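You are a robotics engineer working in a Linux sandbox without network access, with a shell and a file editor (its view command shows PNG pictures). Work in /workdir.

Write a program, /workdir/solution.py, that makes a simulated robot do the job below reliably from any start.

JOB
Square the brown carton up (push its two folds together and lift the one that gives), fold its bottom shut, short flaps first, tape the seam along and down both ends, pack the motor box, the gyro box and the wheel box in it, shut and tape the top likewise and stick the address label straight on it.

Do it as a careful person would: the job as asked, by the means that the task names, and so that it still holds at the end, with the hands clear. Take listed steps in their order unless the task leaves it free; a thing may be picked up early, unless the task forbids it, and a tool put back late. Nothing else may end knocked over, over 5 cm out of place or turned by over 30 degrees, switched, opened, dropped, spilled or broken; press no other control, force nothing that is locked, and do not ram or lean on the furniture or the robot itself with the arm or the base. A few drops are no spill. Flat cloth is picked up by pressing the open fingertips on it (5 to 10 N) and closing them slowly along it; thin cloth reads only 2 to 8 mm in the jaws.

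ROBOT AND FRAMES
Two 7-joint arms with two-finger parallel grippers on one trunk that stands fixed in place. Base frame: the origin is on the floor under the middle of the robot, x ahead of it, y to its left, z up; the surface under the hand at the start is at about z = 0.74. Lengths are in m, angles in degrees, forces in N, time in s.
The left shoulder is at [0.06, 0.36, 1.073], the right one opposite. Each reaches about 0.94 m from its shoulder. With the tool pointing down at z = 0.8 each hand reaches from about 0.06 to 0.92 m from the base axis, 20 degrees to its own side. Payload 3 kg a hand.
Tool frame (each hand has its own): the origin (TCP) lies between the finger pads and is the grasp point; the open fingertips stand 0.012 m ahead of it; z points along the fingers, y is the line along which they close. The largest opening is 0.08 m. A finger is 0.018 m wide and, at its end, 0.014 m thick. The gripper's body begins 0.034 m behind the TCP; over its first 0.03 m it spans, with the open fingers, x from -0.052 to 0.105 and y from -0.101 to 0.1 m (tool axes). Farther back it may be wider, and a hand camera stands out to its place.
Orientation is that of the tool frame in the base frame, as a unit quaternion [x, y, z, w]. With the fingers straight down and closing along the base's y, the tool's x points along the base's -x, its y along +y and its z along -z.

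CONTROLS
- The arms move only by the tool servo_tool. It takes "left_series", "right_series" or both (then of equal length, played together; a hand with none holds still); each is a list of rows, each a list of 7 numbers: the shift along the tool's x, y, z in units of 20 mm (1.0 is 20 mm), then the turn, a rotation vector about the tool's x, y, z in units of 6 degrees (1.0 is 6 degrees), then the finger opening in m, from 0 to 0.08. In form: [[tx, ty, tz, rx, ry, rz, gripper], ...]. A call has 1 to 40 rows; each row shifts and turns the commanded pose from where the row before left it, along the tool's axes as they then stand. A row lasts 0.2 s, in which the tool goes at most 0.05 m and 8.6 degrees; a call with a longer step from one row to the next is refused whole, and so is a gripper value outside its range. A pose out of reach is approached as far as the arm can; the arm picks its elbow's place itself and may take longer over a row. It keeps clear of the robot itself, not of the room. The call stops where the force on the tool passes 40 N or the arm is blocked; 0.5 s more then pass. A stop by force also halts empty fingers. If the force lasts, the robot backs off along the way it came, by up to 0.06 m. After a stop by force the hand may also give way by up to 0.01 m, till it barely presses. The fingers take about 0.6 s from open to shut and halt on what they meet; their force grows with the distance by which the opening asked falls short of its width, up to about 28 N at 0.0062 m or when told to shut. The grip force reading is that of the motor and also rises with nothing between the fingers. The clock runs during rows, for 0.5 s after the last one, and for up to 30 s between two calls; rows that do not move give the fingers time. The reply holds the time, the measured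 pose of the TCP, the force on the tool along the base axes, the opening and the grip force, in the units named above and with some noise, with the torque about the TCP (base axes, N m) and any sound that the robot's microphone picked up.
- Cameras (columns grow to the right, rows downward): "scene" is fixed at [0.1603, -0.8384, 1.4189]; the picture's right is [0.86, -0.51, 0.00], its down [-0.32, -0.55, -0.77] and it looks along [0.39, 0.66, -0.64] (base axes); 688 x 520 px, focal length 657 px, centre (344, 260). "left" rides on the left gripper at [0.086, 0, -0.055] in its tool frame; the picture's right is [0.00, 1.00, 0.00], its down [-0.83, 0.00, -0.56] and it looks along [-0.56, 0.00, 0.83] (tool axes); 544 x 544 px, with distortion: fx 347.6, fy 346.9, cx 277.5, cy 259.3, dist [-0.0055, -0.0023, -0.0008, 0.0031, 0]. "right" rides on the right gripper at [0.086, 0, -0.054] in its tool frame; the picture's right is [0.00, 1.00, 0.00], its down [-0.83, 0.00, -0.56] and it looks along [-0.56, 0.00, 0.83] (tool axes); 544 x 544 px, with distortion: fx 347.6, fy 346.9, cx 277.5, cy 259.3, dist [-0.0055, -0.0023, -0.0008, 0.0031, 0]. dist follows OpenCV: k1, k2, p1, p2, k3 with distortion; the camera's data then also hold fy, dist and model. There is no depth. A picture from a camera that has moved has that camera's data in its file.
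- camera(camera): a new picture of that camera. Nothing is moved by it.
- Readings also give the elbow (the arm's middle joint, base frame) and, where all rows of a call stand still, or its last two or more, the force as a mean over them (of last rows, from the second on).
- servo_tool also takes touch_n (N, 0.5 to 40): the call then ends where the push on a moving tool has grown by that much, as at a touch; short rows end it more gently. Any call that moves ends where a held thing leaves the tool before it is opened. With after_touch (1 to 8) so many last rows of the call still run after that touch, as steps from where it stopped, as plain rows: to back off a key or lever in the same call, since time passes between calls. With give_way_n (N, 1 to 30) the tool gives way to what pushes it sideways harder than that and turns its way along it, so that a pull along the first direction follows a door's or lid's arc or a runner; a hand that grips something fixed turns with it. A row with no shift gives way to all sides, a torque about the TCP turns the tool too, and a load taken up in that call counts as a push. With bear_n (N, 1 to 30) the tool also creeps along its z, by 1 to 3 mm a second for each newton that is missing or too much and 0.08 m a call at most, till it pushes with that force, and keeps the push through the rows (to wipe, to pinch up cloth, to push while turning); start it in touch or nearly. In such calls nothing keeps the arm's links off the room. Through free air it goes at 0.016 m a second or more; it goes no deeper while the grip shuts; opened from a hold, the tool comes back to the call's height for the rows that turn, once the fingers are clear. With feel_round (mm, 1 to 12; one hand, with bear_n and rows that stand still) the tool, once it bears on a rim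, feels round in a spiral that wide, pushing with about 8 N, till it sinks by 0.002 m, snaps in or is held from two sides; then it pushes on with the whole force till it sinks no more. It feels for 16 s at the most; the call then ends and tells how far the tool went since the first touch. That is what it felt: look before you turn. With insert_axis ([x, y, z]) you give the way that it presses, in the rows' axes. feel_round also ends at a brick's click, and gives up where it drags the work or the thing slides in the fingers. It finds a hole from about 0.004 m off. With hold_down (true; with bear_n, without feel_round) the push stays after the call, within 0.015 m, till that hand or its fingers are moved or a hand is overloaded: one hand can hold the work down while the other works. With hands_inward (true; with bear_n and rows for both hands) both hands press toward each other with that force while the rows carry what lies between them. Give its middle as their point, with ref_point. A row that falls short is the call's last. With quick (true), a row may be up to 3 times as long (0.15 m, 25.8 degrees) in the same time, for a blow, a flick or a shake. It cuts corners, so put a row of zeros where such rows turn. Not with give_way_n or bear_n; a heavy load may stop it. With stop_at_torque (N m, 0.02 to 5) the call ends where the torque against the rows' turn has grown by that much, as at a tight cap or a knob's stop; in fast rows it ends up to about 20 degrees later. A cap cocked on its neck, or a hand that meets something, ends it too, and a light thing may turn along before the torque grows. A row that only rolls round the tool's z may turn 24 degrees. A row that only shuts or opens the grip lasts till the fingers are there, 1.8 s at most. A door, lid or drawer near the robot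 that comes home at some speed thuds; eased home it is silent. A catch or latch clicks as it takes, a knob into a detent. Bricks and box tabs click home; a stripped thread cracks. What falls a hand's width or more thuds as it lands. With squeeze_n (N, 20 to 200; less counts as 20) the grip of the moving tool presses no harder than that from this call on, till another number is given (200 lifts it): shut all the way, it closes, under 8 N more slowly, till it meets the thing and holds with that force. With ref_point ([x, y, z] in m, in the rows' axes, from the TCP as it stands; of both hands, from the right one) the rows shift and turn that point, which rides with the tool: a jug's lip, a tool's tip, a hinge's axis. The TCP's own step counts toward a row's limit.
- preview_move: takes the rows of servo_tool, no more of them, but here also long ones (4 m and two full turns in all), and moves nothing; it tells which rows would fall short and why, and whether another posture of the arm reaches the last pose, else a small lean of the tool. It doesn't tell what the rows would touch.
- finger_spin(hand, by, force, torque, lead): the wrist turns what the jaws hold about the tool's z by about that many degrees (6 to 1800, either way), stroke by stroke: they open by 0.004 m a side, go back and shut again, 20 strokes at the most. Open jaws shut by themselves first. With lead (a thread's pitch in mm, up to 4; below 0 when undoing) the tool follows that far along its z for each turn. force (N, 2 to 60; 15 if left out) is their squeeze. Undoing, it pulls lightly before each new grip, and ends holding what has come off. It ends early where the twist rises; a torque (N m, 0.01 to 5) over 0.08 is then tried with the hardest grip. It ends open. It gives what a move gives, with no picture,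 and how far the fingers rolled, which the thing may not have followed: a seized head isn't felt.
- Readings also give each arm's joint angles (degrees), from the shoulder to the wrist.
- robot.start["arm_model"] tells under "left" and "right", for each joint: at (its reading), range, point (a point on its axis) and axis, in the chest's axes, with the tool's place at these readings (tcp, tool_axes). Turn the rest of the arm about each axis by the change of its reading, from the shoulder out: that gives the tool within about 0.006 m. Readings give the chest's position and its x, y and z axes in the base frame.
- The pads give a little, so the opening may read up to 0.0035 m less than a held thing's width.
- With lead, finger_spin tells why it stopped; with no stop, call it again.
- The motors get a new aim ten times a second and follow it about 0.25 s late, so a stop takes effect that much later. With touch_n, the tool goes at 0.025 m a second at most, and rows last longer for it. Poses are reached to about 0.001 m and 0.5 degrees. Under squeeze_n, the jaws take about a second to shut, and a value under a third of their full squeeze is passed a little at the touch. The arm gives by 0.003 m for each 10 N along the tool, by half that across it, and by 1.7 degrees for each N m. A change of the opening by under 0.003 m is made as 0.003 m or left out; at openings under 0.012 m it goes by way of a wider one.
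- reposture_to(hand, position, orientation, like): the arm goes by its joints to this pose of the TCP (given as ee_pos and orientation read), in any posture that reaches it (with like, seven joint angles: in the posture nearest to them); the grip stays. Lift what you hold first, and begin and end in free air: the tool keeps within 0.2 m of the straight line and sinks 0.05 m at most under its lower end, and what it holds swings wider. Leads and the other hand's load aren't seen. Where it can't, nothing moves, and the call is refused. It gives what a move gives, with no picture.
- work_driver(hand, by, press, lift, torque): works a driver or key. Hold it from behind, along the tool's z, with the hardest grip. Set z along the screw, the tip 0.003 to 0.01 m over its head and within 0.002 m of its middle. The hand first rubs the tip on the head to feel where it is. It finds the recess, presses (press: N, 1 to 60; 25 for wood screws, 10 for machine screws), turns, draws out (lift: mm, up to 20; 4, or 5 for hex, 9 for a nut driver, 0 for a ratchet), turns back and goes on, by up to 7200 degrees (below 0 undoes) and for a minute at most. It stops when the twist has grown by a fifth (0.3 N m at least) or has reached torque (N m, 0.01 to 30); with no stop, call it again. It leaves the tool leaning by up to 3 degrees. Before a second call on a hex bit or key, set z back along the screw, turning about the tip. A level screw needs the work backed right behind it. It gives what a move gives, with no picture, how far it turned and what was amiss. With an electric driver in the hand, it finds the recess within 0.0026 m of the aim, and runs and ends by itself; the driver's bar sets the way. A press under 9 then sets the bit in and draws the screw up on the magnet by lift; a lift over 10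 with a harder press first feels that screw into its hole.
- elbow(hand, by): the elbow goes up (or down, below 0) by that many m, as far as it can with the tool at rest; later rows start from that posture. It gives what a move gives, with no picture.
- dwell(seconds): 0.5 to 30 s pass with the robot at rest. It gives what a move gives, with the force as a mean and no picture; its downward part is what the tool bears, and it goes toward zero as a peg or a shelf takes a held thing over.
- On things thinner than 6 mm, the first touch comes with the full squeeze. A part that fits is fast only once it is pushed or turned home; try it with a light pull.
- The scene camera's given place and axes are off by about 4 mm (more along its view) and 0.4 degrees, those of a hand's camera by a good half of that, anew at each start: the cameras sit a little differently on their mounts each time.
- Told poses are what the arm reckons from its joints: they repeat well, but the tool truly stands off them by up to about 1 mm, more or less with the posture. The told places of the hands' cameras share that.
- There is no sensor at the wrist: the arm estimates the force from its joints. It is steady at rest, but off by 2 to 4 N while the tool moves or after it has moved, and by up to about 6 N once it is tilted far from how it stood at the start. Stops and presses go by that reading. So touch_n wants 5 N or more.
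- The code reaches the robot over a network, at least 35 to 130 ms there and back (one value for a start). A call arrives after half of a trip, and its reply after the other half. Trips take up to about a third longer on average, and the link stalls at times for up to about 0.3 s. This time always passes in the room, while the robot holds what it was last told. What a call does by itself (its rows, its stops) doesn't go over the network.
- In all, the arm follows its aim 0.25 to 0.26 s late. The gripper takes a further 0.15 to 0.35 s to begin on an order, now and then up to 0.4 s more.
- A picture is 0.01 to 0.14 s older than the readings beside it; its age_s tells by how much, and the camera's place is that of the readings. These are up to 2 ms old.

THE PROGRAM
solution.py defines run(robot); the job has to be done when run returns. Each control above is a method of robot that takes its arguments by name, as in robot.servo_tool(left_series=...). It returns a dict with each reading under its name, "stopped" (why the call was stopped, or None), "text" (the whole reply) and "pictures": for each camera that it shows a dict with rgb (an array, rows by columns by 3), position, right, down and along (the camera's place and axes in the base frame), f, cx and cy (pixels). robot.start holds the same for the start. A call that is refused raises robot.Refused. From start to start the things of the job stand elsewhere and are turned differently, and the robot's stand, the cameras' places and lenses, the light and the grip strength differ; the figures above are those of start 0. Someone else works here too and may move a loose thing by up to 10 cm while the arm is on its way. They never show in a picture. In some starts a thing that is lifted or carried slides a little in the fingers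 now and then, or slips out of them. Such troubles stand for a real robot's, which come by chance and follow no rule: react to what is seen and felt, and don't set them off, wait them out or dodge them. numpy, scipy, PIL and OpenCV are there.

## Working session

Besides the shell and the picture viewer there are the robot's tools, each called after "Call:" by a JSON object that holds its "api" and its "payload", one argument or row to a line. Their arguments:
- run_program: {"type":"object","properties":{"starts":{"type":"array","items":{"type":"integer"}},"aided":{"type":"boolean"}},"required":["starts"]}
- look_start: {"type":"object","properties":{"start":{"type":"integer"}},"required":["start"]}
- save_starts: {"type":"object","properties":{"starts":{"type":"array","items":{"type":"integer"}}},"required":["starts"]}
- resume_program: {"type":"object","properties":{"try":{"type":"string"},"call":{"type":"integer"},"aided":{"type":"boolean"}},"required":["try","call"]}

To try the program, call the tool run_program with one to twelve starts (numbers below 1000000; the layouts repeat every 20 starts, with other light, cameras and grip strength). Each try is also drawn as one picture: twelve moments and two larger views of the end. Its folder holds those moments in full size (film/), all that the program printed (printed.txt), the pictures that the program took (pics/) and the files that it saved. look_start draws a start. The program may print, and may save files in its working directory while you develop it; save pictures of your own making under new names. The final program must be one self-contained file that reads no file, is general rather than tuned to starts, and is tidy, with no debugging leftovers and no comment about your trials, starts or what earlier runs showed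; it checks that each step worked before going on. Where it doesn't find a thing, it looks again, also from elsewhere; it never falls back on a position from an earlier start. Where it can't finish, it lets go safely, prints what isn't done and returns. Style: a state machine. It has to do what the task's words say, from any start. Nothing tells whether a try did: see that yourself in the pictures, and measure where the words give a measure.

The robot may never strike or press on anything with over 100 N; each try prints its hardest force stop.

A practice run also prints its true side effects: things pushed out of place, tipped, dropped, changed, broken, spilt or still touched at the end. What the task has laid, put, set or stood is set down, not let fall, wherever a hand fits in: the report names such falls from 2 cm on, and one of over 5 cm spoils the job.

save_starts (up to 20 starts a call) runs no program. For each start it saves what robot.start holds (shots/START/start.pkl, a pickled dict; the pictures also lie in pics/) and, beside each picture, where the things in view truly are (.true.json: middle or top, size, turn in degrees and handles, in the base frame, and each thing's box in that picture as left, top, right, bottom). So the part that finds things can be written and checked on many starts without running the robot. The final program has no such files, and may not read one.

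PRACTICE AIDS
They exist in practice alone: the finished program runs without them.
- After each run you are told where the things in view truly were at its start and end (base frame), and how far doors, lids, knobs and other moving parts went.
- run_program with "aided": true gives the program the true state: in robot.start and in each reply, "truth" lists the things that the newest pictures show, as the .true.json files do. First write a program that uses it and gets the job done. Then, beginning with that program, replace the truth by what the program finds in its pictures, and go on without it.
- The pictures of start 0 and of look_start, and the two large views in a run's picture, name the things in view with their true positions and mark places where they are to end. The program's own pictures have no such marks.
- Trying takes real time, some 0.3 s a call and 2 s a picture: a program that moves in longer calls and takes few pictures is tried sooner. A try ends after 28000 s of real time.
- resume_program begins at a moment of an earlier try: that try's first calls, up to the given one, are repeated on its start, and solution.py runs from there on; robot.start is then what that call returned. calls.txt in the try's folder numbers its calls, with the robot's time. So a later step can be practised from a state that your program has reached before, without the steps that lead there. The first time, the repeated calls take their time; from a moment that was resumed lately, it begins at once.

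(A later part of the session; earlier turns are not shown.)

```bash
cd /workdir; cat src/d_eyes.py
```

```text
# ---------------------------------------------------------------- seeing

def bridged(image, reach):
    """The image with its gaps filled, where they are at most twice that many pixels wide in some direction."""
    filled = []
    for angle in range(0, 180, 30):
        line, way = np.zeros((2 * reach + 1,) * 2, np.uint8), np.round(reach * vec(cos(angle), sin(angle))).astype(int)
        cv2.line(line, (reach - way).tolist(), (reach + way).tolist(), 1)
        filled.append(cv2.morphologyEx(image, cv2.MORPH_CLOSE, line | line[::-1, ::-1]))
    return np.max(filled, 0)


# How well a pixel's redness, yellowness and brightness suit a colour.
COLOURS = {
    "card": lambda r, y, b: ramp(r, 0.04, 0.11) * ramp(y, 0.07, 0.15) * ramp(r, 0.5, 0.42) * np.maximum(ramp(y, 0.52, 0.44), ramp(b, -0.8, -0.65)),
    "red": lambda r, y, b: ramp(r - np.maximum(y, 0), 0.15, 0.3),
    "warm": lambda r, y, b: ramp(r, 0.15, 0.3),
    "motor box": lambda r, y, b: ramp(-r - y, 0.15, 0.27),
    "gyro box": lambda r, y, b: np.maximum(ramp(y - r, 0.12, 0.28), ramp(b, -0.1, 0.05) * ramp(y - r, 0.02, 0.06)) * ramp(r, -0.03, -0.09),
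    "wheel box": lambda r, y, b: np.maximum(ramp(r, 0.42, 0.5), ramp(r - y / 2, 0.09, 0.15)) * ramp(y, -0.02, 0.03) * ramp(r + b, -0.9, -0.7),
    "dark": lambda r, y, b: ramp(b, -0.4, -0.6) * ramp(np.abs(r + 0.04), 0.16, 0.1) * ramp(np.abs(y + 0.05), 0.2, 0.13),
    "white": lambda r, y, b: ramp(b, -0.55, -0.35) * ramp(np.hypot(r, y), 0.2, 0.1),
}


def table_tones(tones, rgb):
    """The redness, yellowness and brightness of the white table."""
    red, yellow, bright = tones
    pale = (np.abs(red - 0.05) < 0.14) & (np.abs(yellow - 0.1) < 0.17) & (bright > np.percentile(bright, 97) - 0.5)
    white = pale & (np.max(rgb, 2) < 250)
    if white.sum() < 2000:
        white = bright >= np.percentile(bright, 90)
    return np.array([np.median(red[white]), np.median(yellow[white]), np.median(bright[pale | white])], np.float32)


class View:
    """A hand camera's picture, with its colours taken relative to the white table."""

    def __init__(self, picture, hand, opening, white=None):
        self.hand = hand
        self.eye = Pose(vec(*picture["position"]), np.column_stack([picture[axis] for axis in ("right", "down", "along")]))
        self.focal, self.centre = vec(picture["f"], picture.get("fy", picture["f"])), vec(picture["cx"], picture["cy"])
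        self.dist = vec(*picture.get("dist", [0] * 5))
        light = np.log(cv2.GaussianBlur(np.asarray(picture["rgb"], np.float32), (0, 0), 0.8) + 8)
        tones = np.stack([light[..., 0] - light[..., 1], light[..., 1] - light[..., 2], light[..., 1]])
        self.white = table_tones(tones, picture["rgb"]) if white is None else white
        self.red, self.yellow, self.bright = tones - self.white[:, None, None]
        self.free = np.ones(self.bright.shape, np.uint8)
        finger = corners((-0.013, opening / 2 - 0.003, -0.034), (0.014, opening / 2 + 0.03, 0.016))
        for part in (finger, finger * vec(1, -1, 1), corners((-0.02, -0.1, -0.04), (0.023, 0.1, -0.033))):
            self.hide(hand(part))
        self.maps = {}

    def hide(self, part):
        """Leaves out what lies behind that convex part."""
        cv2.fillConvexPoly(self.free, cv2.convexHull(self.pixels(part).astype(np.int32)), 0)

    def correct(self, mount_error):
        self.eye = Pose(self.eye(mount_error), self.eye.R)
        return self

    def votes(self, colour):
        """1 where that colour shows, -1 where it doesn't, 0 behind the fingers."""
        if colour not in self.maps:
            match = COLOURS[colour](self.red, self.yellow, self.bright).astype(np.float32)
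            if colour in BOXES:
                glare = ramp(self.bright, 0.15, 0.3)
                match = np.maximum(bridged(match, int(5.5 / (self.eye.p[2] - TABLE))), glare / 2)
            self.maps[colour] = (2 * match - 1) * self.free
        return self.maps[colour]

    def pixels(self, points):
        local = (points - self.eye.p) @ self.eye.R
        xy = local[..., :2] / np.maximum(local[..., 2:], 0.01)
        k1, k2, p1, p2, _ = self.dist
        r2 = np.minimum((xy ** 2).sum(-1, keepdims=True), 2)
        tangential = vec(p2, p1)
        return (xy * (1 + k1 * r2 + k2 * r2 ** 2 + 2 * (xy @ tangential)[..., None]) + r2 * tangential) * self.focal + self.centre

    def sample(self, image, points):
        """The image's values at those points; nan where they aren't seen."""
        pixels = self.pixels(points).astype(np.float32)
        rows = pixels.reshape(-1, pixels.shape[-2], 2)
        image = np.where(self.free, image, np.float32("nan"))
        return cv2.remap(image, rows, None, cv2.INTER_LINEAR, borderValue=math.nan).reshape(pixels.shape[:-1])

    def count(self, colour, parts):
        """The sum of the votes within the outline of those convex parts, and the outline's area."""
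        outlines = [self.pixels(part) for part in parts]
        points, size = np.vstack(outlines), self.free.shape[::-1]
        low, high = (np.clip(corner, 0, size).astype(int) for corner in (points.min(0), points.max(0) + 2))
        if (high <= low).any():
            return 0.0, 0
        mask = np.zeros((high - low)[::-1], np.uint8)
        for outline in outlines:
            cv2.fillConvexPoly(mask, cv2.convexHull((16 * (outline - low)).astype(np.int32)), 1, shift=4)
        area = cv2.countNonZero(mask)
        return cv2.mean(self.votes(colour)[low[1]:high[1], low[0]:high[0]], mask)[0] * area, area

    def shows(self, colour, part):
        votes, area = self.count(colour, [part])
        return votes > 0.1 * area


PADS = np.array([[0.002, -0.0445, 0.0004], [0.002, 0.0445, 0.0004]])  # the middles of the dark pads, with the jaws wide open


def find_mount_error(views):
    """How far a camera sits from its told place, in its own axes, by where its views show the pads."""
    view, brightest = views[0], np.max([view.bright for view in views], 0)
    pads, seen = view.hand(PADS), []
    for corner in np.maximum(view.pixels(pads).astype(int) - 75, 0):
        window = brightest[corner[1]:corner[1] + 150, corner[0]:corner[0] + 150]
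        dark = cv2.morphologyEx((window < np.percentile(window, 8) + 0.5).astype(np.uint8), cv2.MORPH_OPEN, np.ones((7, 7)))
        _, _, stats, middles = cv2.connectedComponentsWithStats(dark)
        seen.append(corner + middles[1 + stats[1:, cv2.CC_STAT_AREA].argmax()])
    error = least_squares(lambda shift: (view.pixels(pads - view.eye.R @ shift) - seen).ravel(), ORIGIN, x_scale=0.001).x
    return error if np.linalg.norm(error) < 0.012 else ORIGIN


def mosaic(views, image, xs, ys, z):
    """Each view's image on a level plane: rows along x, columns along y."""
    points = np.stack(np.meshgrid(xs, ys, [z], indexing="ij"), -1)[:, :, 0]
    return np.array([view.sample(image(view), points) for view in views])


def mean_seen(images):
    seen = np.isfinite(images)
    return np.where(seen, images, 0).sum(0) / np.maximum(seen.sum(0), 1)


def spots(views, colour, z, radius, xs, ys, count=3):
    """Where, within those ranges, most of a disc at that height has the colour."""
    step = 0.004
    xs, ys = np.arange(*xs, step), np.arange(*ys, step)
    image = mean_seen(mosaic(views, lambda view: view.votes(colour) + 1, xs, ys, z)).astype(np.float32)
    size = 2 * round(radius / step) + 1
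    image = cv2.filter2D(image, -1, cv2.getStructuringElement(cv2.MORPH_ELLIPSE, (size, size)).astype(np.float32), borderType=cv2.BORDER_CONSTANT)
    found, least = [], image.max() / 2
    while len(found) < count and image.max() > least:
        i, j = np.unravel_index(image.argmax(), image.shape)
        found.append(vec(xs[i], ys[j], 0))
        cv2.circle(image, (int(j), int(i)), size, 0, -1)
    return found


def agreement(views, layers):
    """The votes for a model, given as layers of (colour, weight, convex parts), and the most that there could be."""
    counts = [(weight * votes, max(weight, 0) * area) for colour, weight, parts in layers for view in views
              for votes, area in [view.count(colour, parts)]]
    return np.sum(counts, 0)


def fit(views, model, guesses, steps):
    """The model's values that suit the views best, and how well they do (1 at best)."""
    loss = lambda values: -agreement(views, model(*values))[0]
    values = vec(*min(guesses, key=loss))
    for scale in (1, 0.4, 0.12):
        simplex = values + scale * np.vstack([np.zeros(len(values)), np.diag(steps)])
        values = minimize(loss, values, method="Nelder-Mead", options=dict(initial_simplex=simplex, maxfev=22 * len(values))).x
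    votes, most = agreement(views, model(*values))
    return values, votes / max(most, 1)


class Shape(NamedTuple):
    """How a rigid thing looks, in its own frame."""
    name: str
    height: float  # of its frame
    layers: list
    mark: np.ndarray  # the middle of a patch in the first layer's colour
    radius: float  # of that patch
    least: float  # agreement by which it counts as found
    period: int = 360


LABEL = corners((-0.045, -0.03, 0), (0.045, 0.03, 0))
LABEL_ON_FEEDER, LABEL_ON_CARTON = place(-0.038, 0, 0), place(0, 0.032, LID)

FLAT = Shape("carton", TABLE, [("card", 1, [corners((-FLAT_LENGTH, -FLAT_WIDTH, 0.002), (FLAT_LENGTH, FLAT_WIDTH, 0.009))])],
             0.01 * Z, 0.12, 0.7, 180)
CORE = ROLL + circle(0.037, 24) + 0.026 * Z
GUN = Shape("tape gun", GUN_HEIGHT, [("red", 1, [HANDLE, CORE])], ROLL + 0.026 * Z, 0.037, 0.5)


def feeder_layers(label):
    """The dark feeder, less the label that lies on it at that pose."""
    return [("dark", 1, [corners((-0.059, -0.06, -0.075), (0.059, 0.06, 0)), label(LABEL)]), ("dark", -2, [label(LABEL)])]


FEEDER = Shape("label feeder", TABLE + 0.075, feeder_layers(LABEL_ON_FEEDER), -0.025 * Z, 0.06, 0.4)
STUCK_LABEL = Shape("label", ON_BOTTOM + LID, [("white", 2, [LABEL]), ("white", -1, [LABEL + 0.007 * np.sign(LABEL)])],
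                    ORIGIN, 0.03, 0.3, 180)


def placed(frame, layers):
    return [(colour, weight, [frame(part) for part in parts]) for colour, weight, parts in layers]


def box_shape(name, size, floor=TABLE):
    return Shape(name, floor + size[2] / 2, [(name, 1, [corners(-size / 2, size / 2)])], size / 2 * Z, 0.03, 0.15, 180)


def fallen_gun_shape(rest):
    """The gun resting that way. On its back, its plate hides most of the roll."""
    roll, red = ROLL_RIMS, [HANDLE]
    if rest == "upright":
        red = [HANDLE, CORE]
    elif rest == "on its back":
        roll, red = roll[roll[:, 1] > 0.038], [np.minimum(HANDLE, 0.013), CORE[CORE[:, 1] > 0.038] * vec(1, 1, -1)]
    return Shape("tape gun", TABLE, placed(GUN_RESTS[rest], [("warm", 1, [roll]), ("red", 2, red)]), 0.055 * Z, 0.035, 0.4)


def fit_shape(views, shape, marks, yaws):
    """The pose of the thing, whose mark is near one of those points."""
    def pose(x, y, yaw):
        return put(shape.mark, vec(x, y, shape.height + shape.mark[2]), turned(Z, wrap(yaw)))

    def model(*values):
        return placed(pose(*values), shape.layers)

    fits = [fit(views, model, [(*mark[:2], yaw) for yaw in yaws], (0.012, 0.012, 8)) for mark in marks]
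    values, quality = max(fits, key=lambda fitted: agreement(views, model(*fitted[0]))[0], default=(ORIGIN, 0))
    if quality < shape.least:
        raise Unseen(shape.name)
    return pose(*values)


def find(views, shape, xs, ys):
    """The pose of the thing, wherever within those ranges it is."""
    marks = spots(views, shape.layers[0][0], shape.height + shape.mark[2], shape.radius, xs, ys)
    return fit_shape(views, shape, marks, range(0, shape.period, 6))


def find_near(views, shape, pose, within=0.13):
    x, y, _ = pose(shape.mark)
    return find(views, shape, (x - within, x + within), (y - within, y + within))


def find_again(views, shape, pose, within=0.012):
    """The pose of the thing from close by; it has to be about where it was."""
    found = fit_shape(views, shape, [pose(shape.mark)], [pose.yaw])
    expect(apart(found, pose) < within and found.angle_to(pose) < 10, f"the {shape.name} has moved")
    return found


def find_likeliest(views, shapes, xs, ys):
    """The key of the shape that suits the views best, and its pose."""
    found = {}
    for key, shape in shapes.items():
        with suppress(Unseen):
            found[key] = find(views, shape, xs, ys)
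    if not found:
        raise Unseen(shape.name)
    return max(found.items(), key=lambda entry: agreement(views, placed(entry[1], shapes[entry[0]].layers))[0])


WORK_X, WORK_Y = (0.2, 0.9), (-0.55, 0.15)


def find_flat(views):
    """The flat carton, its x toward the fold that is farther from the slits in its upper layer."""
    flat = find(views, FLAT, WORK_X, WORK_Y)

    def slit(pose):
        points = np.stack(np.meshgrid(np.linspace(-0.04, -0.021, 20), np.r_[-0.1:-0.055:10j, 0.055:0.1:10j], [0.01]), -1)[:, :, 0]
        profiles = np.array([view.sample(view.bright, pose(points)) for view in views])
        return mean_seen((profiles.max(2) - profiles.min(2)).ravel())

    return max((flat, flat @ twist(Z, 180)), key=slit) @ place(-0.003, 0, 0)


def find_table(views):
    """The x of the table's front edge and the y of its left edge."""
    def edge(values, profile):
        rise = cv2.filter2D(profile, -1, np.sign(np.arange(-3.0, 4))[:, None], borderType=cv2.BORDER_REPLICATE)
        if rise.max() < 1:
            raise Unseen("table's edge")
        return values[rise.argmax()]

    image = lambda xs, ys: mean_seen(mosaic(views, lambda view: (view.votes("white") + 1) / 2, xs, ys, TABLE))
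    xs, ys = np.arange(0.2, 0.55, 0.003), np.arange(0.38, 0, -0.003)
    front = edge(xs, np.percentile(image(xs, np.arange(-0.45, 0.1, 0.01)), 80, axis=1))
    return front, edge(ys, np.percentile(image(front + np.arange(0.01, 0.15, 0.005), ys), 70, axis=0))


def find_leaflet(views, front):
    """The line of shadow at the foot of the leaflet that stands behind the work; its x runs across that line."""
    xs, ys = np.arange(0.36, 0.6, 0.002), np.arange(-0.12, 0.12, 0.008)
    points = np.stack(np.meshgrid(xs, ys, [0], indexing="ij"), -1)[:, :, 0]
    frames, strength = [place(front, -0.2, TABLE, yaw) for yaw in np.arange(-14, 14.1, 0.7)], []
    for frame in frames:
        bright = np.array([view.sample(view.bright, frame(points)) for view in views])
        beside = np.minimum(np.roll(bright, 9, 1), np.roll(bright, -3, 1))
        strength.append(np.median(mean_seen(np.clip(beside - bright, 0, 0.2) * (beside > -0.5)), 1))
    strength = np.array(strength)[:, 9:-3]
    strong = np.flatnonzero(strength.max(0) > max(0.03, 0.6 * strength.max()))
    if not strong.size:
        raise Unseen("leaflet")
    nearest = strength[:, :strong[0] + 6]
    row, column = np.unravel_index(nearest.argmax(), nearest.shape)
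    return frames[row] @ place(xs[9 + column], 0, 0)


def find_label(views, feeder):
    """The label's pose, also if it lies askew on the feeder."""
    def model(x, y, yaw, *label):
        return placed(place(x, y, FEEDER.height, yaw), feeder_layers(label_pose(*label)))

    def label_pose(along, across, skew):
        return place(along, across, 0, skew) @ LABEL_ON_FEEDER

    guesses = [(*feeder.p[:2], feeder.yaw - skew * share, 0, 0, skew) for skew in range(-48, 49, 8) for share in (0, 0.5, 1)]
    for _ in range(2):
        values, quality = fit(views, model, guesses, (0.006, 0.006, 5, 0.006, 0.006, 5))
        guesses = [values]
    if quality < FEEDER.least:
        raise Unseen("label")
    return place(*values[:2], FEEDER.height, values[2]) @ label_pose(*values[3:])


FLAPS = {"far": X, "near": -X, "left": Y, "right": -Y}  # each with the way that its wall faces


def carton_shape(depth, shear, flaps):
    """The body, down to that depth, and the flaps, folded in by those angles."""
    half = vec(LENGTH + BOARD, WIDTH + BOARD, 0)
    parts = [corners(-half - depth * Z, half + LONG_HINGE * Z)]
    for outward, angle in zip(FLAPS.values(), flaps):
        hinge = outward * half + Z * (SHORT_HINGE if outward[0] else LONG_HINGE)
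        tip = hinge + FLAP * (Z * cos(angle) - outward * sin(angle))
        side = np.cross(Z, outward) * half
        parts.append(np.array([hinge - side, hinge + side, tip - 0.96 * side, tip + 0.96 * side]))
    return [part + np.outer(part[:, 1], X) * sin(shear) for part in parts]


def find_tube(views, guess):
    """The squared carton lying on its side, and by how much its end walls lean."""
    def model(x, y, yaw, shear):
        frame = place(x, y, ON_SIDE, yaw) @ twist(X, 90)
        return [("card", 1, [frame(part) for part in carton_shape(FLAT_WIDTH, shear, [0] * 4)])]

    starts = [guess.p, *spots(views, "card", ON_SIDE, 0.1, WORK_X, WORK_Y, 1)]
    (x, y, yaw, shear), quality = fit(views, model, [(*start[:2], guess.yaw + by, 0) for start in starts for by in range(-90, 90, 10)], (0.01, 0.01, 5, 8))
    if quality < 0.8:
        raise Unseen("carton")
    return place(x, y, ON_SIDE, TIP_YAW + wrap(yaw - TIP_YAW, 180)), shear


def find_carton(views, guess, flaps):
    """The upright carton and its flaps' angles. An angle that hardly shows in the outline stays as expected."""
    z = guess.p[2]

    def model(angles, x, y, yaw, shear):
        return [("card", 1, [place(x, y, z, yaw)(part) for part in carton_shape(z - TABLE, shear, angles.values())])]

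    def merit(angles, values):
        surprise = sum(min((angles[flap] - flaps[flap]) ** 2 / 1600, 1) for flap in FLAPS)
        return agreement(views, model(angles, *values))[0] - 2500 * surprise

    def refined(values):
        angles = flaps
        for steps in (range(-180, 181, 10), range(-8, 9, 2)):
            for flap in FLAPS:
                trials = [{**angles, flap: angles[flap] + by} for by in steps if abs(angles[flap] + by) <= 90]
                angles = max(trials, key=lambda trial: merit(trial, values))
            values, quality = fit(views, partial(model, angles), [values], (0.004, 0.004, 2, 3))
        return angles, values, quality

    starts = [guess.p, *spots(views, "card", z, 0.08, WORK_X, WORK_Y, 1)]
    guesses = [(*start[:2], guess.yaw + by, 0) for start in starts for by in range(-90, 90, 10)]
    moved, _ = fit(views, partial(model, flaps), guesses, (0.01, 0.01, 5, 3))
    angles, values, quality = max(refined(moved), refined((*guess.p[:2], guess.yaw, 0)), key=lambda found: merit(*found[:2]))
    if quality < 0.55:
        raise Unseen("carton")
    return place(*values[:2], z, values[2]), angles


def find_slip(view, colour, body, ways):
    """How far a body, given in the hand's frame, has tipped between the fingers and slid those ways."""
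    def slip(pitch, *slides):
        return Pose(np.dot(slides, ways), turned(Y, pitch))

    guesses = [(pitch, slide, *[0] * len(ways[1:])) for pitch in range(-40, 41, 5) for slide in (0, -0.008, 0.008)]
    values, quality = fit([view], lambda *values: [(colour, 1, [(view.hand @ slip(*values))(body)])], guesses, [3] + [0.003] * len(ways))
    expect(quality > 0.15, "thing in the hand", Unseen)
    return slip(*values)


def find_gun_grip(view):
    """The hand's pose in the frame of the gun, by the well-lit part of the handle."""
    view.hide(view.hand(corners((-0.06, -0.04, -0.012), (0.022, 0.04, -0.012))))
    grip = GUN_GRIP @ Pose(ORIGIN, find_slip(view, "red", GUN_GRIP.inverse()(HANDLE), [Y]).R.T)
    return grip if grip.angle_to(GUN_GRIP) > 1.5 else GUN_GRIP


def tape_shows(views, face, xs):
    """Whether, at each of those x, the middle of a face differs in colour from its two sides in one of the views."""
    strips = [np.linspace(y - 0.009, y + 0.009, 9) for y in (-0.046, 0, 0.046)]
    points = face(np.stack(np.meshgrid(xs, np.concatenate(strips), [0], indexing="ij"), -1)[:, :, 0])
    contrasts = []
    for view in views:
        tones = np.array([view.sample(image, points) for image in (view.red, view.yellow / 2)])
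        contrasts.append(np.hypot(*np.median(tones.reshape(2, -1, 3, 9), 3) @ vec(-0.5, 1, -0.5)))
    return (np.array(contrasts) > 0.022).any(0).all()


def is_taped(views, carton):
    """Whether tape runs along the lid and down both ends; the first view faces the far end, the other the near one."""
    ends = [carton @ Pose(outward * (LENGTH + BOARD) + LID * Z, axes(outward, -Z)) for outward in (X, -X)]
    return (tape_shows(views, carton.shifted(LID * Z), np.linspace(-0.085, 0.085, 9))
            and all(tape_shows([view], end, (0.014, 0.022, 0.03)) for view, end in zip(views, ends)))
```

```bash
cd /workdir; cat src/e_room.py
```

```text
# ---------------------------------------------------------------- where there is room

def frame_points(low, high, step):
    """Points along the edges of a box."""
    lines = [np.linspace(a, b, math.ceil((b - a) / step) + 1) for a, b in zip(low, high)]
    points = np.stack(np.meshgrid(*lines), -1).reshape(-1, 3)
    return points[(np.isclose(points, low) | np.isclose(points, high)).sum(1) >= 2]


def hand_points(opening):
    return np.vstack([frame_points(low, high, max(0.016, 0.45 * np.subtract(high, low).min())) for low, high in hand_parts(opening)])


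def swept(frame, beats, opening):
    """The outlines of the hands at all those beats."""
    return np.vstack([(frame @ pose)(hand_points(opening)) for beat in beats for pose in beat.values()])


def underside(*clouds):
    """The lowest of those points in each small square of the table."""
    points = np.vstack(clouds)
    points = points[np.argsort(points[:, 2])]
    return points[np.unique(np.round(points[:, :2] / 0.008), axis=0, return_index=True)[1]]


def footprint(half_x, half_y):
    """Points on the table, closely along a rectangle's rim and more sparsely within."""
    inner = np.meshgrid(span(-half_x, half_x, 0.025), span(-half_y, half_y, 0.025), [TABLE])
    return np.vstack([frame_points((-half_x, -half_y, TABLE), (half_x, half_y, TABLE), 0.01),
                      np.stack(inner, -1).reshape(-1, 3)])


def grid(xs, ys):
    """Shifts on the table, a centimetre apart, within those two ranges."""
    return np.stack(np.meshgrid(*(np.arange(low, high + 0.005, 0.01) for low, high in (xs, ys)), [0]), -1).reshape(-1, 3)


def level(pose):
    return place(*pose.p[:2], 0, pose.yaw)


def between(stops):
    """Poses close together on the way through those stops."""
    return [a.blend(b, share) for a, b in zip(stops, stops[1:])
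            for share in span(0, 1, 1 / max(np.linalg.norm(b.p - a.p) / 0.012, a.angle_to(b) / 4, 1))]


class Block(NamedTuple):
    """An upright prism on the table: a rectangle about the pose, widened by a radius."""
    pose: Pose
    half: tuple
    top: float
    radius: float = 0.0

    def clearance(self, points, shifts=ORIGIN[None]):
        """How near those points come, for each of the shifts."""
        points = points[points[:, 2] < TABLE + self.top + ENOUGH]
        offsets = (points[:, :2] - self.pose.p[:2]) @ self.pose.R[:2, :2]
        x, y = (np.abs(offsets[:, i] + shifts[:, :2] @ self.pose.R[:2, i:i + 1]) - self.half[i] for i in (0, 1))
        aside = np.hypot(np.maximum(x, 0), np.maximum(y, 0)) + np.minimum(np.maximum(x, y), 0) - self.radius
        above = points[:, 2] - TABLE - self.top
        distance = np.hypot(np.maximum(aside, 0), np.maximum(above, 0)) + np.minimum(np.maximum(aside, above), 0)
        return distance.min(1, initial=ENOUGH)


class Plan(NamedTuple):
    way: list
    points: np.ndarray  # all that moves there, in the base frame
    score: float


ENOUGH, SCANT = 0.02, 0.006  # clearances: more than the one is no better, less than the other is a risk
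SHIFT_COST = 0.009  # the clearance that it is worth to leave a box where it lies


def worth(clearance):
    return clearance + 3 * np.minimum(clearance - SCANT, 0)


class Room:
    """What stands on the table, as last seen, and the choice of places for the work."""

    def __init__(self, front, left, leaflet, gun, feeder, boxes):
        self.front, self.left, self.leaflet = front, left, leaflet
        self.gun, self.feeder, self.boxes = gun, feeder, boxes
        self.right = gun.p[1] - 0.07

    def box_blocks(self, but=None):
        return [Block(box, BOXES[name][:2] / 2, BOXES[name][2]) for name, box in self.boxes.items() if name != but]

    def clearance(self, points, shifts=ORIGIN[None], also=()):
        """How near those points come to anything but the boxes, for each of the shifts."""
        gun = self.gun
        blocks = [Block(self.feeder, (0.059, 0.06), 0.077), Block(self.feeder @ place(-0.06, 0, 0), (0.023, 0.03), 0.079),
                  Block(gun @ place(*ROLL), (0, 0), 0.058, ROLL_RADIUS), Block(gun @ place(-0.035, 0, 0), (0.066, 0.012), 0.043),
                  Block(gun @ place(0.11, -0.02, 0), (0.097, 0.026), 0.058),
                  Block(place(0.6, self.right - 0.5, 0), (0.5, 0.5), 0.06), *also]
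        facing = self.leaflet.R @ vec(-cos(LEAFLET_LEAN), 0, sin(LEAFLET_LEAN))
        ahead = ((points[points[:, 2] < LEAFLET_TOP + ENOUGH] - self.leaflet.p) @ facing).min(initial=1) + shifts @ facing
        return np.min([ahead] + [block.clearance(points, shifts) for block in blocks], 0)

    def on_table(self, points, shifts):
        """How far those points stay from the table's edges, for each of the shifts."""
        return np.minimum(points[:, 0].min() + shifts[:, 0] - self.front, self.left - points[:, 1].max() - shifts[:, 1])

    def judge(self, points, shifts, least, tidying):
        """The worth of the clearance; while tidying, a box in the way counts as the cost of shifting it."""
        least, cost = np.minimum(least, self.clearance(points, shifts)), 0
        for block in self.box_blocks():
            clear = block.clearance(points, shifts)
            shifted = tidying & (clear < SCANT)
            least, cost = np.where(shifted, least, np.minimum(least, clear)), cost + SHIFT_COST * shifted
        return worth(least) - cost

    def places(self, body, feet, shifts, yaws, dislike, tidying, count=1):
        """The best places for a body that stands on those feet."""
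        found = []
        for yaw in yaws:
            turn = twist(Z, yaw)
            score = self.judge(turn(body), shifts, self.on_table(turn(feet), shifts), tidying) - dislike(shifts, yaw)
            found += [(score[i], turn.shifted(shifts[i])) for i in np.argsort(-score)[:max(1, count // 4)]]
        found.sort(key=lambda entry: -entry[0])
        return [Plan([pose], pose(body), score) for score, pose in found[:count]]

    def place_to_square(self, flat, tidying=False):
        """The way of the flat carton to where both hands can get at its folds."""
        flat, sheet = level(flat), footprint(FLAT_LENGTH, FLAT_WIDTH)
        body = underside(sheet, swept(place(0, 0, TABLE), [at_both_folds(), *backing_off(0.014)[:2]], 0.04))
        feet = np.vstack([footprint(FLAT_LENGTH - 0.01, 0.05), footprint(FLAT_LENGTH + 0.025, 0.03)])

        def dislike(shifts, yaw):
            x, y = shifts.T[:2]
            cramped = np.maximum(0.44 + 0.002 * max(-95 - yaw, 0) - x, 0) + np.maximum(x - 0.6, 0) + np.maximum(np.abs(y + 0.21) - 0.11, 0)
            effort = np.linalg.norm(shifts - flat.p, axis=1) + 0.002 * abs(wrap(yaw - flat.yaw))
            return 0.04 * effort + 0.3 * cramped + 4e-5 * max(abs(yaw - TIP_YAW) - 7, 0)

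        here, = self.places(body, feet, flat.p[None], [flat.yaw], dislike, tidying)
        plans = [Plan([], here.points, here.score + 0.002)] if -124 < flat.yaw < -36 else []
        lies_free = self.judge(flat(sheet), ORIGIN[None], SCANT, False)[0]
        for plan in self.places(body, feet, grid((0.42, 0.6), (-0.32, -0.1)), range(-122, -36, 5), dislike, tidying, 40):
            goal = plan.way[0]
            for way in ([goal], [Pose(goal.p, flat.R), goal], [Pose(flat.p, goal.R), goal]):
                trail = np.vstack([pose(sheet) for pose in between([flat, *way])])
                squeeze = self.judge(trail, ORIGIN[None], SCANT, False)[0] - lies_free
                plans.append(Plan(way, underside(plan.points, trail), plan.score + min(squeeze, 0) / 2 - 1e-4 * len(way)))
        return max(plans, key=lambda plan: plan.score)

    def place_to_tip(self, tube, tidying=False):
        """Where the tube is taken from the sides: as it lies, if that will do."""
        tube, sheet = level(tube), footprint(0.1, FLAT_WIDTH)
        body = underside(sheet, swept(place(0, 0, ON_SIDE), [tube_clamp(0), tube_clamp(0.018)], CLAMP_OPENING))
        dislike = lambda shifts, yaw: awkward_tip(shifts, yaw) + 0.02 * np.linalg.norm(shifts - tube.p, axis=1)
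        best, = self.places(body, sheet * vec(1, 0.5, 1), grid((0.45, 0.58), (-0.3, -0.06)), (-98, TIP_YAW, -86), dislike, tidying)
        here, = self.places(body, sheet * vec(1, 0.5, 1), tube.p[None], [tube.yaw], dislike, tidying)
        return here if here.score > best.score - 0.008 else best

    def place_to_stand(self, tidying=False):
        """Where the tube is stood on its top flaps and can be turned round."""
        body = underside(footprint(0.11, 0.08), circle(0.125) + TABLE * Z,
                         swept(place(0, 0, ON_FLAPS) @ twist(X, -90), [tube_clamp(0), tube_clamp(0.018)], CLAMP_OPENING))
        dislike = lambda shifts, yaw: awkward_tip(shifts, yaw) + 0.02 * np.linalg.norm(shifts - WORK_MIDDLE, axis=1)
        return self.places(body, circle(0.115), grid((0.45, 0.58), (-0.31, -0.06)), (-98, TIP_YAW, -86), dislike, tidying)[0]

    def bench(self, end, tidying=False):
        """Where the carton stands while that end is shut and taped."""
        carton = place(0, 0, ON_FLAPS if end == "bottom" else ON_BOTTOM)
        gun = np.vstack([ROLL + circle(ROLL_RADIUS) + side * 0.029 * Z for side in (-1, 1)] + [ROLLER + circle(0.012)])
        gun = np.vstack([gun, GUN_GRIP(hand_points(0.022))])
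        clouds = [footprint(0.1, 0.072), (carton @ gun_at(LENGTH + 0.028, LID - TAIL, FAR_LEAN))(gun)]
        if end == "bottom":
            clouds += [circle(0.125) + TABLE * Z,
                       swept(carton @ twist(Y, 180), [side_clamp(-45, 0), side_clamp(-45, 0.02)], 0.06)]
        else:
            clouds += [swept(carton, [side_clamp(30, 0), side_clamp(30, 0.02), on_long_flaps(-75), in_long_flaps(-85)], 0.06)]
        hand_work = [Block(self.gun, (0.04, 0.102), 0.0)]
        if end == "top":
            hand_work.append(Block(self.feeder @ place(-0.155, -0.015, 0), (0.095, 0.045), 0.0))

        def dislike(shifts, yaw):
            x, y = (shifts - WORK_MIDDLE).T[:2]
            spare = yaw - handy_yaw(shifts)
            askew = 0.0008 * np.maximum(np.abs(spare) - 2, 0) + 0.004 * np.maximum(-spare - (3 if end == "bottom" else 8), 0)
            near_end, handle_end = (np.hypot(*(shifts - turned(Z, yaw) @ (back * X) - SHOULDER[RIGHT]).T[:2]) for back in (LENGTH, 0.34))
            cramped = (np.maximum(0.35 - near_end, 0) + 0.3 * np.maximum(-0.045 - x, 0)
                       + (1 if end == "bottom" else 0.2) * np.maximum(0.163 - handle_end, 0))
            arms_crossed = np.maximum(0.67 * x - 0.77 * y + 0.0036 * yaw - 0.175, 0)
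            stretched = np.maximum(np.hypot(*(shifts + turned(Z, yaw) @ (0.029 * X) - SHOULDER[LEFT]).T[:2]) - 0.775, 0)
            in_the_way = sum(ENOUGH - block.clearance(twist(Z, yaw)(clouds[0]), shifts) for block in hand_work)
            return askew + cramped + arms_crossed + 2 * stretched * (end == "top") + in_the_way + 0.03 * np.hypot(x, y)

        return self.places(underside(*clouds), footprint(0.11, 0.08), grid((0.45, 0.58), (-0.31, -0.05)), range(-6, 28, 3), dislike, tidying)[0]

    def grasps(self, name, box, carton, shifts=ORIGIN[None]):
        """Both ways round to take that box, each with the hand's clearance for each of the shifts."""
        size, found = BOXES[name], []
        for frame in (box, box @ twist(Z, 180)):
            hand = place(*frame.p[:2], TABLE + size[2] / 2, frame.yaw) @ box_grip(size)
            clear = self.clearance(underside(hand(hand_points(size[1] + GRASP_SLACK))), shifts,
                                   self.box_blocks(name) + [open_carton(carton)])
            found.append((hand, clear - strain(LEFT, hand.shifted(shifts.mean(0)))))
        return found

    def grasp(self, name, carton):
        hand, clear = max(self.grasps(name, self.boxes[name], carton), key=lambda grasp: grasp[1][0])
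        return hand, clear[0]

    def box_in_the_way(self, flat):
        """A box that would hinder the work or cannot be taken where it lies, and how to shift it."""
        square = self.place_to_square(flat, True)
        later = [self.place_to_tip([flat, *square.way][-1] @ TUBE_ON_FLAT, True), self.place_to_stand(True),
                 self.bench("bottom", True), self.bench("top", True)]
        needed, carton = np.vstack([plan.points for plan in later]), later[-1].way[0]
        sheet = level(flat)(footprint(FLAT_LENGTH, FLAT_WIDTH))
        for name, block in zip(self.boxes, self.box_blocks()):
            if (min(block.clearance(needed)[0], self.grasp(name, carton)[1] + 0.002) < SCANT
                    or block.clearance(square.points)[0] < min(SCANT, block.clearance(sheet)[0] - 0.002)):
                shift = self.shift_of(name, carton, underside(needed, square.points), Block(flat, (FLAT_LENGTH, FLAT_WIDTH), 0.011))
                if shift:
                    return name, *shift
        return None

    def box_hemmed_in(self, name, carton):
        """How to shift that box, if it cannot be taken where it lies."""
        if self.grasp(name, carton)[1] < SCANT / 2:
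            return self.shift_of(name, carton, level(carton)(footprint(0.1, 0.072)), open_carton(carton))
        return None

    def shift_of(self, name, carton, keep_clear, obstacle):
        """The way to slide a box to where it is out of the way and can be taken, with the touch and opening for it."""
        size, box = BOXES[name], level(self.boxes[name])
        body, blocks = footprint(*size[:2] / 2), self.box_blocks(name) + [obstacle]
        touches = [(touch, opening, underside(touch(hand_points(opening)))) for touch, opening in box_touches(size)]
        shifts = grid((box.p[0] - 0.16, box.p[0] + 0.16), (box.p[1] - 0.08, box.p[1] + 0.16))
        goals = []
        for by in range(-90, 91, 15):
            turn = twist(Z, box.yaw + by)
            least = np.min([self.clearance(turn(body), shifts, blocks), self.on_table(turn(body), shifts),
                            Block(turn, size[:2] / 2, size[2]).clearance(keep_clear, -shifts),
                            np.maximum(*(clear for _, clear in self.grasps(name, turn, carton, shifts)))], 0)
            score = worth(least) - 0.06 * np.linalg.norm(shifts - box.p, axis=1) - 5e-5 * abs(by)
            goals += [(score[i], turn.shifted(shifts[i])) for i in np.argsort(-score)[:6]]
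        options = []
        lies_free = min(self.clearance(box(body), also=blocks)[0], SCANT)
        for score, goal in goals:
            way = [box, *between([box, goal])]
            trail = self.clearance(np.vstack([pose(body) for pose in way]), also=blocks)[0] - lies_free
            for touch, opening, hand in touches:
                clear = self.clearance(np.vstack([pose(hand) for pose in way[::3] + way[-1:]]), also=blocks)[0]
                if clear > SCANT / 2:
                    clear -= max(strain(LEFT, pose @ touch) for pose in (box, goal))
                    options.append((score + 3 * min(trail, 0) + worth(min(clear, 0.01)) + 0.04 * opening - 0.01 * touch.R[2, 2], [box, goal], touch, opening))
        return max(options, key=lambda option: option[0], default=())[1:]


WORK_MIDDLE = vec(0.52, -0.17, 0)
TIP_YAW = -92
TUBE_ON_FLAT = place(-0.03, 0, ON_SIDE - TABLE)


def handy_yaw(points):
    """The yaw of a seam there from which on the right arm has room for the gun at its near end."""
    x, y = (points - WORK_MIDDLE).T[:2]
    return 16 - 115 * x + 55 * y - 180 * y ** 2


def awkward_tip(shifts, yaw):
    """How much the wrists are cramped when they tip the tube there."""
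    x, y = shifts.T[:2]
    outside = np.maximum(0.47 - x, 0) + np.maximum(x - 0.58, 0) + np.maximum(np.abs(y + 0.17) - 0.12, 0)
    return 0.4 * outside + 0.0015 * np.maximum(np.abs(yaw - TIP_YAW - 35 * (y + 0.19)) - 6, 0)


def strain(hand, pose):
    """A cost, as a loss of clearance, for a wrist far from the middle of its range."""
    angle = abs(wrist_angle(hand, pose)[0] - WRIST_MIDDLE)
    return 1e-5 * angle + 0.002 * max(angle - 135, 0)


def open_carton(carton):
    return Block(carton, (0.102, 0.128), 0.16)
```

```bash
cd /workdir; head -c 16000 src/f_job.py
```

```text
# ---------------------------------------------------------------- the job

def station(x, z, lean, lever=0.0):
    return vec(x, z, lean, lever)


class Roller:
    """Leads the tape gun's roller over the carton and learns from its touch where it truly is.

    A station tells where the roller is, how the gun leans, and by what angle the hand is turned on beyond that.
    That levers the handle in the jaws, which is the only way to press hard enough on an end wall.
    """

    def __init__(self, arms, carton, grip, start):
        self.arms, self.carton, self.grip, self.station = arms, carton, grip, station(*start)
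        self.skew = np.clip(handy_yaw(carton.p) - carton.yaw, 0, 12)
        self.slid = 0.0  # how much farther the gun sticks out of the hand than it should
        self.gap = arms.gap(RIGHT)
        self.lever = np.interp(arms.reading[RIGHT + "_finger_force"], (20, 29), (17, 6))

    def go(self, *stops):
        stops = [station(*stop) for stop in stops]
        way = [self.carton @ gun_at(x, z, lean, self.skew) @ self.grip.shifted(-self.slid * X) @ twist(Z, lever)
               for x, z, lean, lever in close_stations(self.station, *stops)]
        self.station = stops[-1]
        self.arms.persist({RIGHT: way + way[-1:]}, tries=2)

    def give(self):
        """How far the roller stays behind its aim, in the carton's axes."""
        roller = self.grip.inverse()(ROLLER)
        return (self.arms.pose(RIGHT)(roller) - self.arms.aim[RIGHT](roller)) @ self.carton.R

    def bear(self, give):
        """Presses the roller on the lid till the arm and the jaws together give by that much."""
        for _ in range(7):
            levered = (self.arms.gap(RIGHT) - self.gap) / FINGER_WIDTH
            excess = self.give()[2] + levered * abs((gun_at(*self.station[:3]) @ self.grip).p[0] - self.station[0]) - give
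            if abs(excess) < 0.001:
                return
            self.slid += np.clip(excess, -0.0055, 0.012) / cos(self.station[2])
            self.go(self.station + station(-0.0015, 0, 0))
        raise Trouble("the roller did not find the lid")

    def roll_on_wall(self, x, start, stop, lean):
        """Rolls from start to stop on an end wall, ever harder till the tape is heard to unwind."""
        for _ in range(3):
            self.go((x, start, lean, np.sign(x) * (self.lever - 4)))
            self.arms.heard = ""
            self.go((x, stop, lean, np.sign(x) * self.lever))
            if "rip" in self.arms.heard:
                return
            self.lever += 4
        raise Trouble("the tape did not stick")

    def climb(self, goal):
        """Leads the roller over the far edge to that x: upward while it is held back, else onward."""
        for _ in range(14):
            if self.give()[0] > 0.003:
                self.slid += 0.003
                self.go(self.station)
            elif self.station[0] > goal:
                self.go(self.station - station(0.004, 0, 0))
            else:
                return
        raise Trouble("the roller did not get over the edge")

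    def cut(self):
        """Tips the gun forward till its blade is heard to part the tape."""
        x, z, lean, lever = self.station
        self.arms.heard = ""
        for by in range(8, 29, 4):
            self.go((x, z - 0.0004 * (by + 2), lean + by, lever - by / 8))
            if "snap" in self.arms.heard:
                return
        raise Trouble("the tape was not cut")

    def leave(self):
        """Takes the gun off the carton, up and to the right."""
        x, z, lean, _ = self.station
        clear = x + math.copysign(0.022, x) * (z < LID)
        self.go((clear, z, lean), (clear, LID + 0.05, 0.6 * lean), (np.clip(x, -LENGTH, LENGTH), LID + 0.08, 0))
        self.arms.shift([RIGHT], vec(-x, -0.15, 0))


STEPS = ("square the carton up", "fold the bottom shut", "tape the bottom", *(f"pack the {name}" for name in BOXES),
         "fold the top shut", "tape the top", "stick the label on")
PACKING = {"motor box": (-1, 0.005), "gyro box": (-1, 0.0225), "wheel box": (1, 0.0)}  # the end and the hand's height
MOST_TROUBLES = 4  # in one state at one stage of the job


class Job:
    """The state machine. A state looks, checks the step before it, does its own and returns the next state.

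    After trouble the job goes on with self.fallback, which is the same state unless that has named another.
    """

    def __init__(self, robot):
        self.arms = Arms(robot)
        self.mount_errors = dict.fromkeys(HANDS, ORIGIN)
        self.whites = dict.fromkeys(HANDS)
        self.room = self.flat = self.tube = self.shear = self.carton = self.flaps = self.bench = self.fallback = None
        self.end = "bottom"
        self.done = set()
        self.visits, self.troubles = Counter(), Counter()
        self.visit = 0

    def run(self):
        state = self.survey
        while state:
            state = self.step(state)
        self.let_go()
        undone = [step for step in STEPS if step not in self.done]
        print("Not done: " + ", ".join(undone) + "." if undone else "The job is done.")

    def step(self, state):
        stage = state.__name__, self.end, sum(step.startswith("pack") for step in self.done)
        self.visits[stage] += 1
        self.visit, self.fallback = self.visits[stage], state
        try:
            return state()
        except Trouble as trouble:
            print(f"{state.__name__}: {trouble}")
            self.troubles[stage] += 1
            return self.fallback if self.troubles[stage] < MOST_TROUBLES else None

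    def let_go(self):
        """Sets down what a hand still holds and takes the hands away."""
        arms = self.arms
        with suppress(Trouble):
            for hand in filter(arms.holds, HANDS):
                arms.shift([hand], (TABLE + 0.012 - arms.aim[hand].p[2]) * Z, touch_n=6)
                arms.grip(hand, min(arms.gap(hand) + 0.02, 0.08))
        with suppress(Trouble):
            arms.park()

    # -- looking

    def picture(self, hand):
        arms = self.arms
        arms.dwell(0.5)
        view = View(arms.robot.camera(camera=hand)["pictures"][hand], arms.pose(hand), arms.gap(hand), self.whites[hand])
        self.whites[hand] = view.white
        return view.correct(self.mount_errors[hand])

    def look(self, viewpoints):
        self.arms.travel({hand: within_reach(hand, pose) for hand, pose in viewpoints.items()}, opening=0.08)
        return [self.picture(hand) for hand in viewpoints]

    def seek(self, viewpoints, finder):
        """What the finder sees from the first of a few viewpoints that shows it."""
        for attempt in range(2):
            with suppress(Unseen):
                return finder(self.look(viewpoints(attempt)))
        return finder(self.look(viewpoints(2)))

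    def see(self, hand, shape, last_seen):
        return self.seek(lambda attempt: {hand: above(last_seen(shape.mark), attempt)},
                         lambda views: find_near(views, shape, last_seen))

    def see_flat(self):
        self.flat = self.seek(lambda attempt: {RIGHT: above(self.flat.p + 0.03 * X, attempt)}, find_flat)
        return self.flat

    def see_tube(self):
        guess = self.tube
        self.tube, self.shear = self.seek(lambda attempt: around(guess, attempt), lambda views: find_tube(views, guess))
        return self.tube

    def see_carton(self):
        for _ in range(2):
            guess = self.carton
            self.carton, self.flaps = self.seek(lambda attempt: around(guess, attempt),
                                                lambda views: find_carton(views, guess, self.flaps))
            if apart(guess, self.carton) < 0.04:
                break
        return self.carton

    def check(self, condition, trouble, fallback):
        if not condition:
            self.fallback = fallback
            raise Trouble(trouble)

    # -- moving

    def work(self, frame, beats, **options):
        return self.arms.move(at(frame, beats), **options)

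    def reach(self, frame, beat, **options):
        self.arms.travel({hand: frame @ pose for hand, pose in beat.items()}, **options)

    def carry(self, frames, beat, **options):
        """Moves a frame through those poses while the hands keep their places in it."""
        self.arms.move({hand: [frame @ pose for frame in frames] for hand, pose in beat.items()}, **options)

    def check_clamp(self):
        expect(self.arms.squeeze() > 0.002, "the carton is not between the hands", Lost)

    def slide(self, hand, way, touch):
        """From just above, presses the fingertips on a thing and draws it along; touch is the hand's pose in its frame."""
        self.carry([way[0].shifted(0.003 * Z)], {hand: touch}, step=0.012)
        self.carry([way[0].shifted(-0.004 * Z)], {hand: touch}, step=0.003)
        self.arms.persist({hand: [frame.shifted(-0.004 * Z) @ touch for frame in between(way)]}, step=0.009)
        self.arms.shift([hand], 0.04 * Z, step=0.015)

    def shift_box(self, name, way, touch, opening):
        self.arms.travel({LEFT: (way[0] @ touch).shifted(0.05 * Z)}, opening=opening)
        find_again([self.picture(LEFT)], box_shape(name), self.room.boxes[name])
        self.slide(LEFT, way, touch)
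        self.room.boxes[name] = self.see(LEFT, box_shape(name), way[-1])

    # -- states: making ready

    def survey(self):
        aside = (0, 0.05, -0.05)[(self.visit - 1) % 3]
        views = []
        for x, elevation in ((0.45, 84), (0.66, 78)):
            views += self.look({hand: viewpoint(vec(x, y + aside, TABLE), 180, elevation, 0.5)
                                for hand, y in ((LEFT, 0.06), (RIGHT, -0.34))})
        for hand, own in zip(HANDS, (views[0::2], views[1::2])):
            error = find_mount_error(own)
            self.mount_errors[hand] = self.mount_errors[hand] + error
            for view in own:
                view.correct(error)
        front, left = find_table(views)
        self.flat = find_flat(views)
        self.room = Room(front, left, find_leaflet(views, front), find(views, GUN, WORK_X, (-0.7, -0.2)),
                         find(views, FEEDER, WORK_X, (-0.25, 0.35)),
                         {name: find(views, box_shape(name), WORK_X, (-0.3, 0.35)) for name in BOXES})
        self.arms.park()
        return self.make_room

    def make_room(self):
        self.fallback = self.survey
        shift = self.visit <= 6 and self.room.box_in_the_way(self.flat)
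        if not shift:
            self.arms.park([LEFT])
            return self.place_flat
        self.shift_box(*shift)
        return self.make_room

    def place_flat(self):
        self.fallback = self.survey
        flat = self.see_flat()
        way = [level(flat), *self.room.place_to_square(flat).way]
        if apart(flat, way[-1]) < 0.004 and flat.angle_to(way[-1]) < 2 or self.visit > 6:
            return self.square_up
        touch = Pose(vec(0, 0, TABLE + 0.023), turned(Z, -way[0].blend(way[-1], 0.5).yaw) @ DOWN)
        self.arms.travel({RIGHT: (way[0] @ touch).shifted(0.05 * Z)}, opening=0.08)
        find_again([self.picture(RIGHT)], FLAT, flat, 0.025)
        last = way[-1].p - way[-2].p
        beyond = place(*(way[-1].p + last * 0.003 / max(np.linalg.norm(last), 0.003)),
                       way[-1].yaw + np.clip(wrap(way[-1].yaw - way[0].yaw), -3, 3))
        self.slide(RIGHT, way + [beyond], touch)
        self.flat = way[-1].shifted(TABLE * Z)
        return self.place_flat

    # -- states: squaring the carton and standing it up

    def square_up(self):
        arms, flat = self.arms, self.flat
        self.fallback = self.survey
        self.reach(flat.shifted(0.05 * Z), at_both_folds(), opening=0.04)
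        find_again([self.picture(hand) for hand in HANDS], FLAT, flat)
        self.work(flat.shifted(0.008 * Z), [at_both_folds()], step=0.02)
        self.work(flat, [at_both_folds()], step=0.003)
        self.work(flat, [{LEFT: backstop(-0.007)}], step=0.0015, touch_n=6)
        floor = (flat.inverse() @ arms.aim[LEFT]).p[2] - backstop().p[2] + 0.0003
        self.work(flat, [{LEFT: backstop(floor), RIGHT: at_right_fold(0.138, 0.0082)}], step=0.004)
        self.tube, self.fallback = flat @ TUBE_ON_FLAT, self.place_tube
        for stretch in ((2, 48, 2), (48, 58, 1), (58, 68, 1), (68, 98, 2)):
            beats = [{LEFT: backstop(floor + rise), RIGHT: at_right_fold(x, z)} for x, z, rise in map(opening_arc, span(*stretch))]
            arms.persist(at(flat, beats), tries=4)
        base = flat @ place(-0.023, 0, 0)
        self.work(flat, backing_off(floor + 0.014), step=0.03)
        for hand in HANDS:
            arms.shift([hand], 0.015 * Z)
            self.work(base, [{hand: on_top_wall(103, rise)[hand]} for rise in (0.02, 0.001)], step=0.006)
        self.overbend(base, 103)
        return self.place_tube

    def overbend(self, base, start):
        """Leans the tube past square and holds it so, since it springs back."""
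        self.work(base, [on_top_wall(angle) for angle in span(start, OVERBEND, 2)])
        self.arms.dwell(10)
        self.work(base, [on_top_wall(angle, 0.008 * ramp(angle, 125, 95)) for angle in span(OVERBEND, 95, 4)])
        self.arms.shift(HANDS, 0.05 * Z, step=0.01)

    def square_again(self):
        self.fallback = self.place_tube
        base = level(self.tube) @ place(-WIDTH * sin(self.shear), 0, TABLE)
        self.arms.park()
        self.reach(base, on_top_wall(90 - self.shear, 0.03), opening=0.04)
        self.work(base, [on_top_wall(90 - self.shear, 0.001)], step=0.004)
        self.overbend(base, 90 - self.shear)
        return self.place_tube

    def place_tube(self):
        self.fallback = self.turn_to_bench if self.carton else self.survey
        tube = self.see_tube()
        self.check(self.shear < 11, "the carton is not square", self.square_again)
        self.done.add("square the carton up")
        self.fallback = self.place_tube
        goal = self.room.place_to_tip(tube).way[0].shifted(ON_SIDE * Z)
        if apart(tube, goal) < 0.004 and tube.angle_to(goal) < 2 or self.visit > 2:
            return self.stand_up
        self.arms.park()
        self.reach(tube, tube_hold(0.025, 0.06), opening=HOLD_OPENING)
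        with self.arms.undone_on_trouble():
            self.work(tube, [tube_hold(0.015)], step=0.02)
            self.work(tube, [tube_hold(-0.004)], step=0.004)
            self.check_clamp()
            self.carry(between([tube, tube.shifted(0.09 * Z), goal.shifted(0.09 * Z)]), tube_hold(-0.004))
            self.check_clamp()
            self.work(goal, [tube_hold(-0.004, 0.012)], step=0.012)
            self.work(goal, [tube_hold(-0.004)], step=0.004)
        self.tube = goal
        self.work(goal, [tube_hold(0.015)], step=0.006)
        self.work(goal, [tube_hold(0.025, 0.06)])
        return self.place_tube

    def stand_up(self):
        tube, goal = self.tube, self.room.place_to_stand().way[0].shifted(ON_FLAPS * Z)
        lifted, stood = tube.shifted(0.12 * Z), goal @ twist(X, -90)
        self.carton, self.flaps, self.fallback = goal @ twist(Z, 180), dict.fromkeys(FLAPS, 0), self.place_tube
        self.arms.park()
        self.reach(tube.shifted(0.1 * Z), tube_clamp(0.03), opening=CLAMP_OPENING)
        with self.arms.undone_on_trouble():
            self.work(tube, [tube_clamp(0.018)], step=0.025)
            self.work(tube, [tube_clamp(-0.004)], step=0.004)
            self.work(lifted, [tube_clamp(-0.004)], step=0.012)
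            self.check_clamp()
            self.carry([lifted.blend(goal.shifted(0.08 * Z), share) @ twist(X, -90 * share) for share in span(0, 1, 1 / 18)],
                       tube_clamp(-0.004))
            self.check_clamp()
            self.work(stood.shifted(0.015 * Z), [tube_clamp(-0.004)], step=0.015)
            self.work(stood, [tube_clamp(-0.004)], step=0.005)
        self.fallback = self.turn_to_bench
        self.work(stood, [tube_clamp(0.018)], step=0.006)
        self.work(stood.shifted(0.15 * Z), [tube_clamp
```

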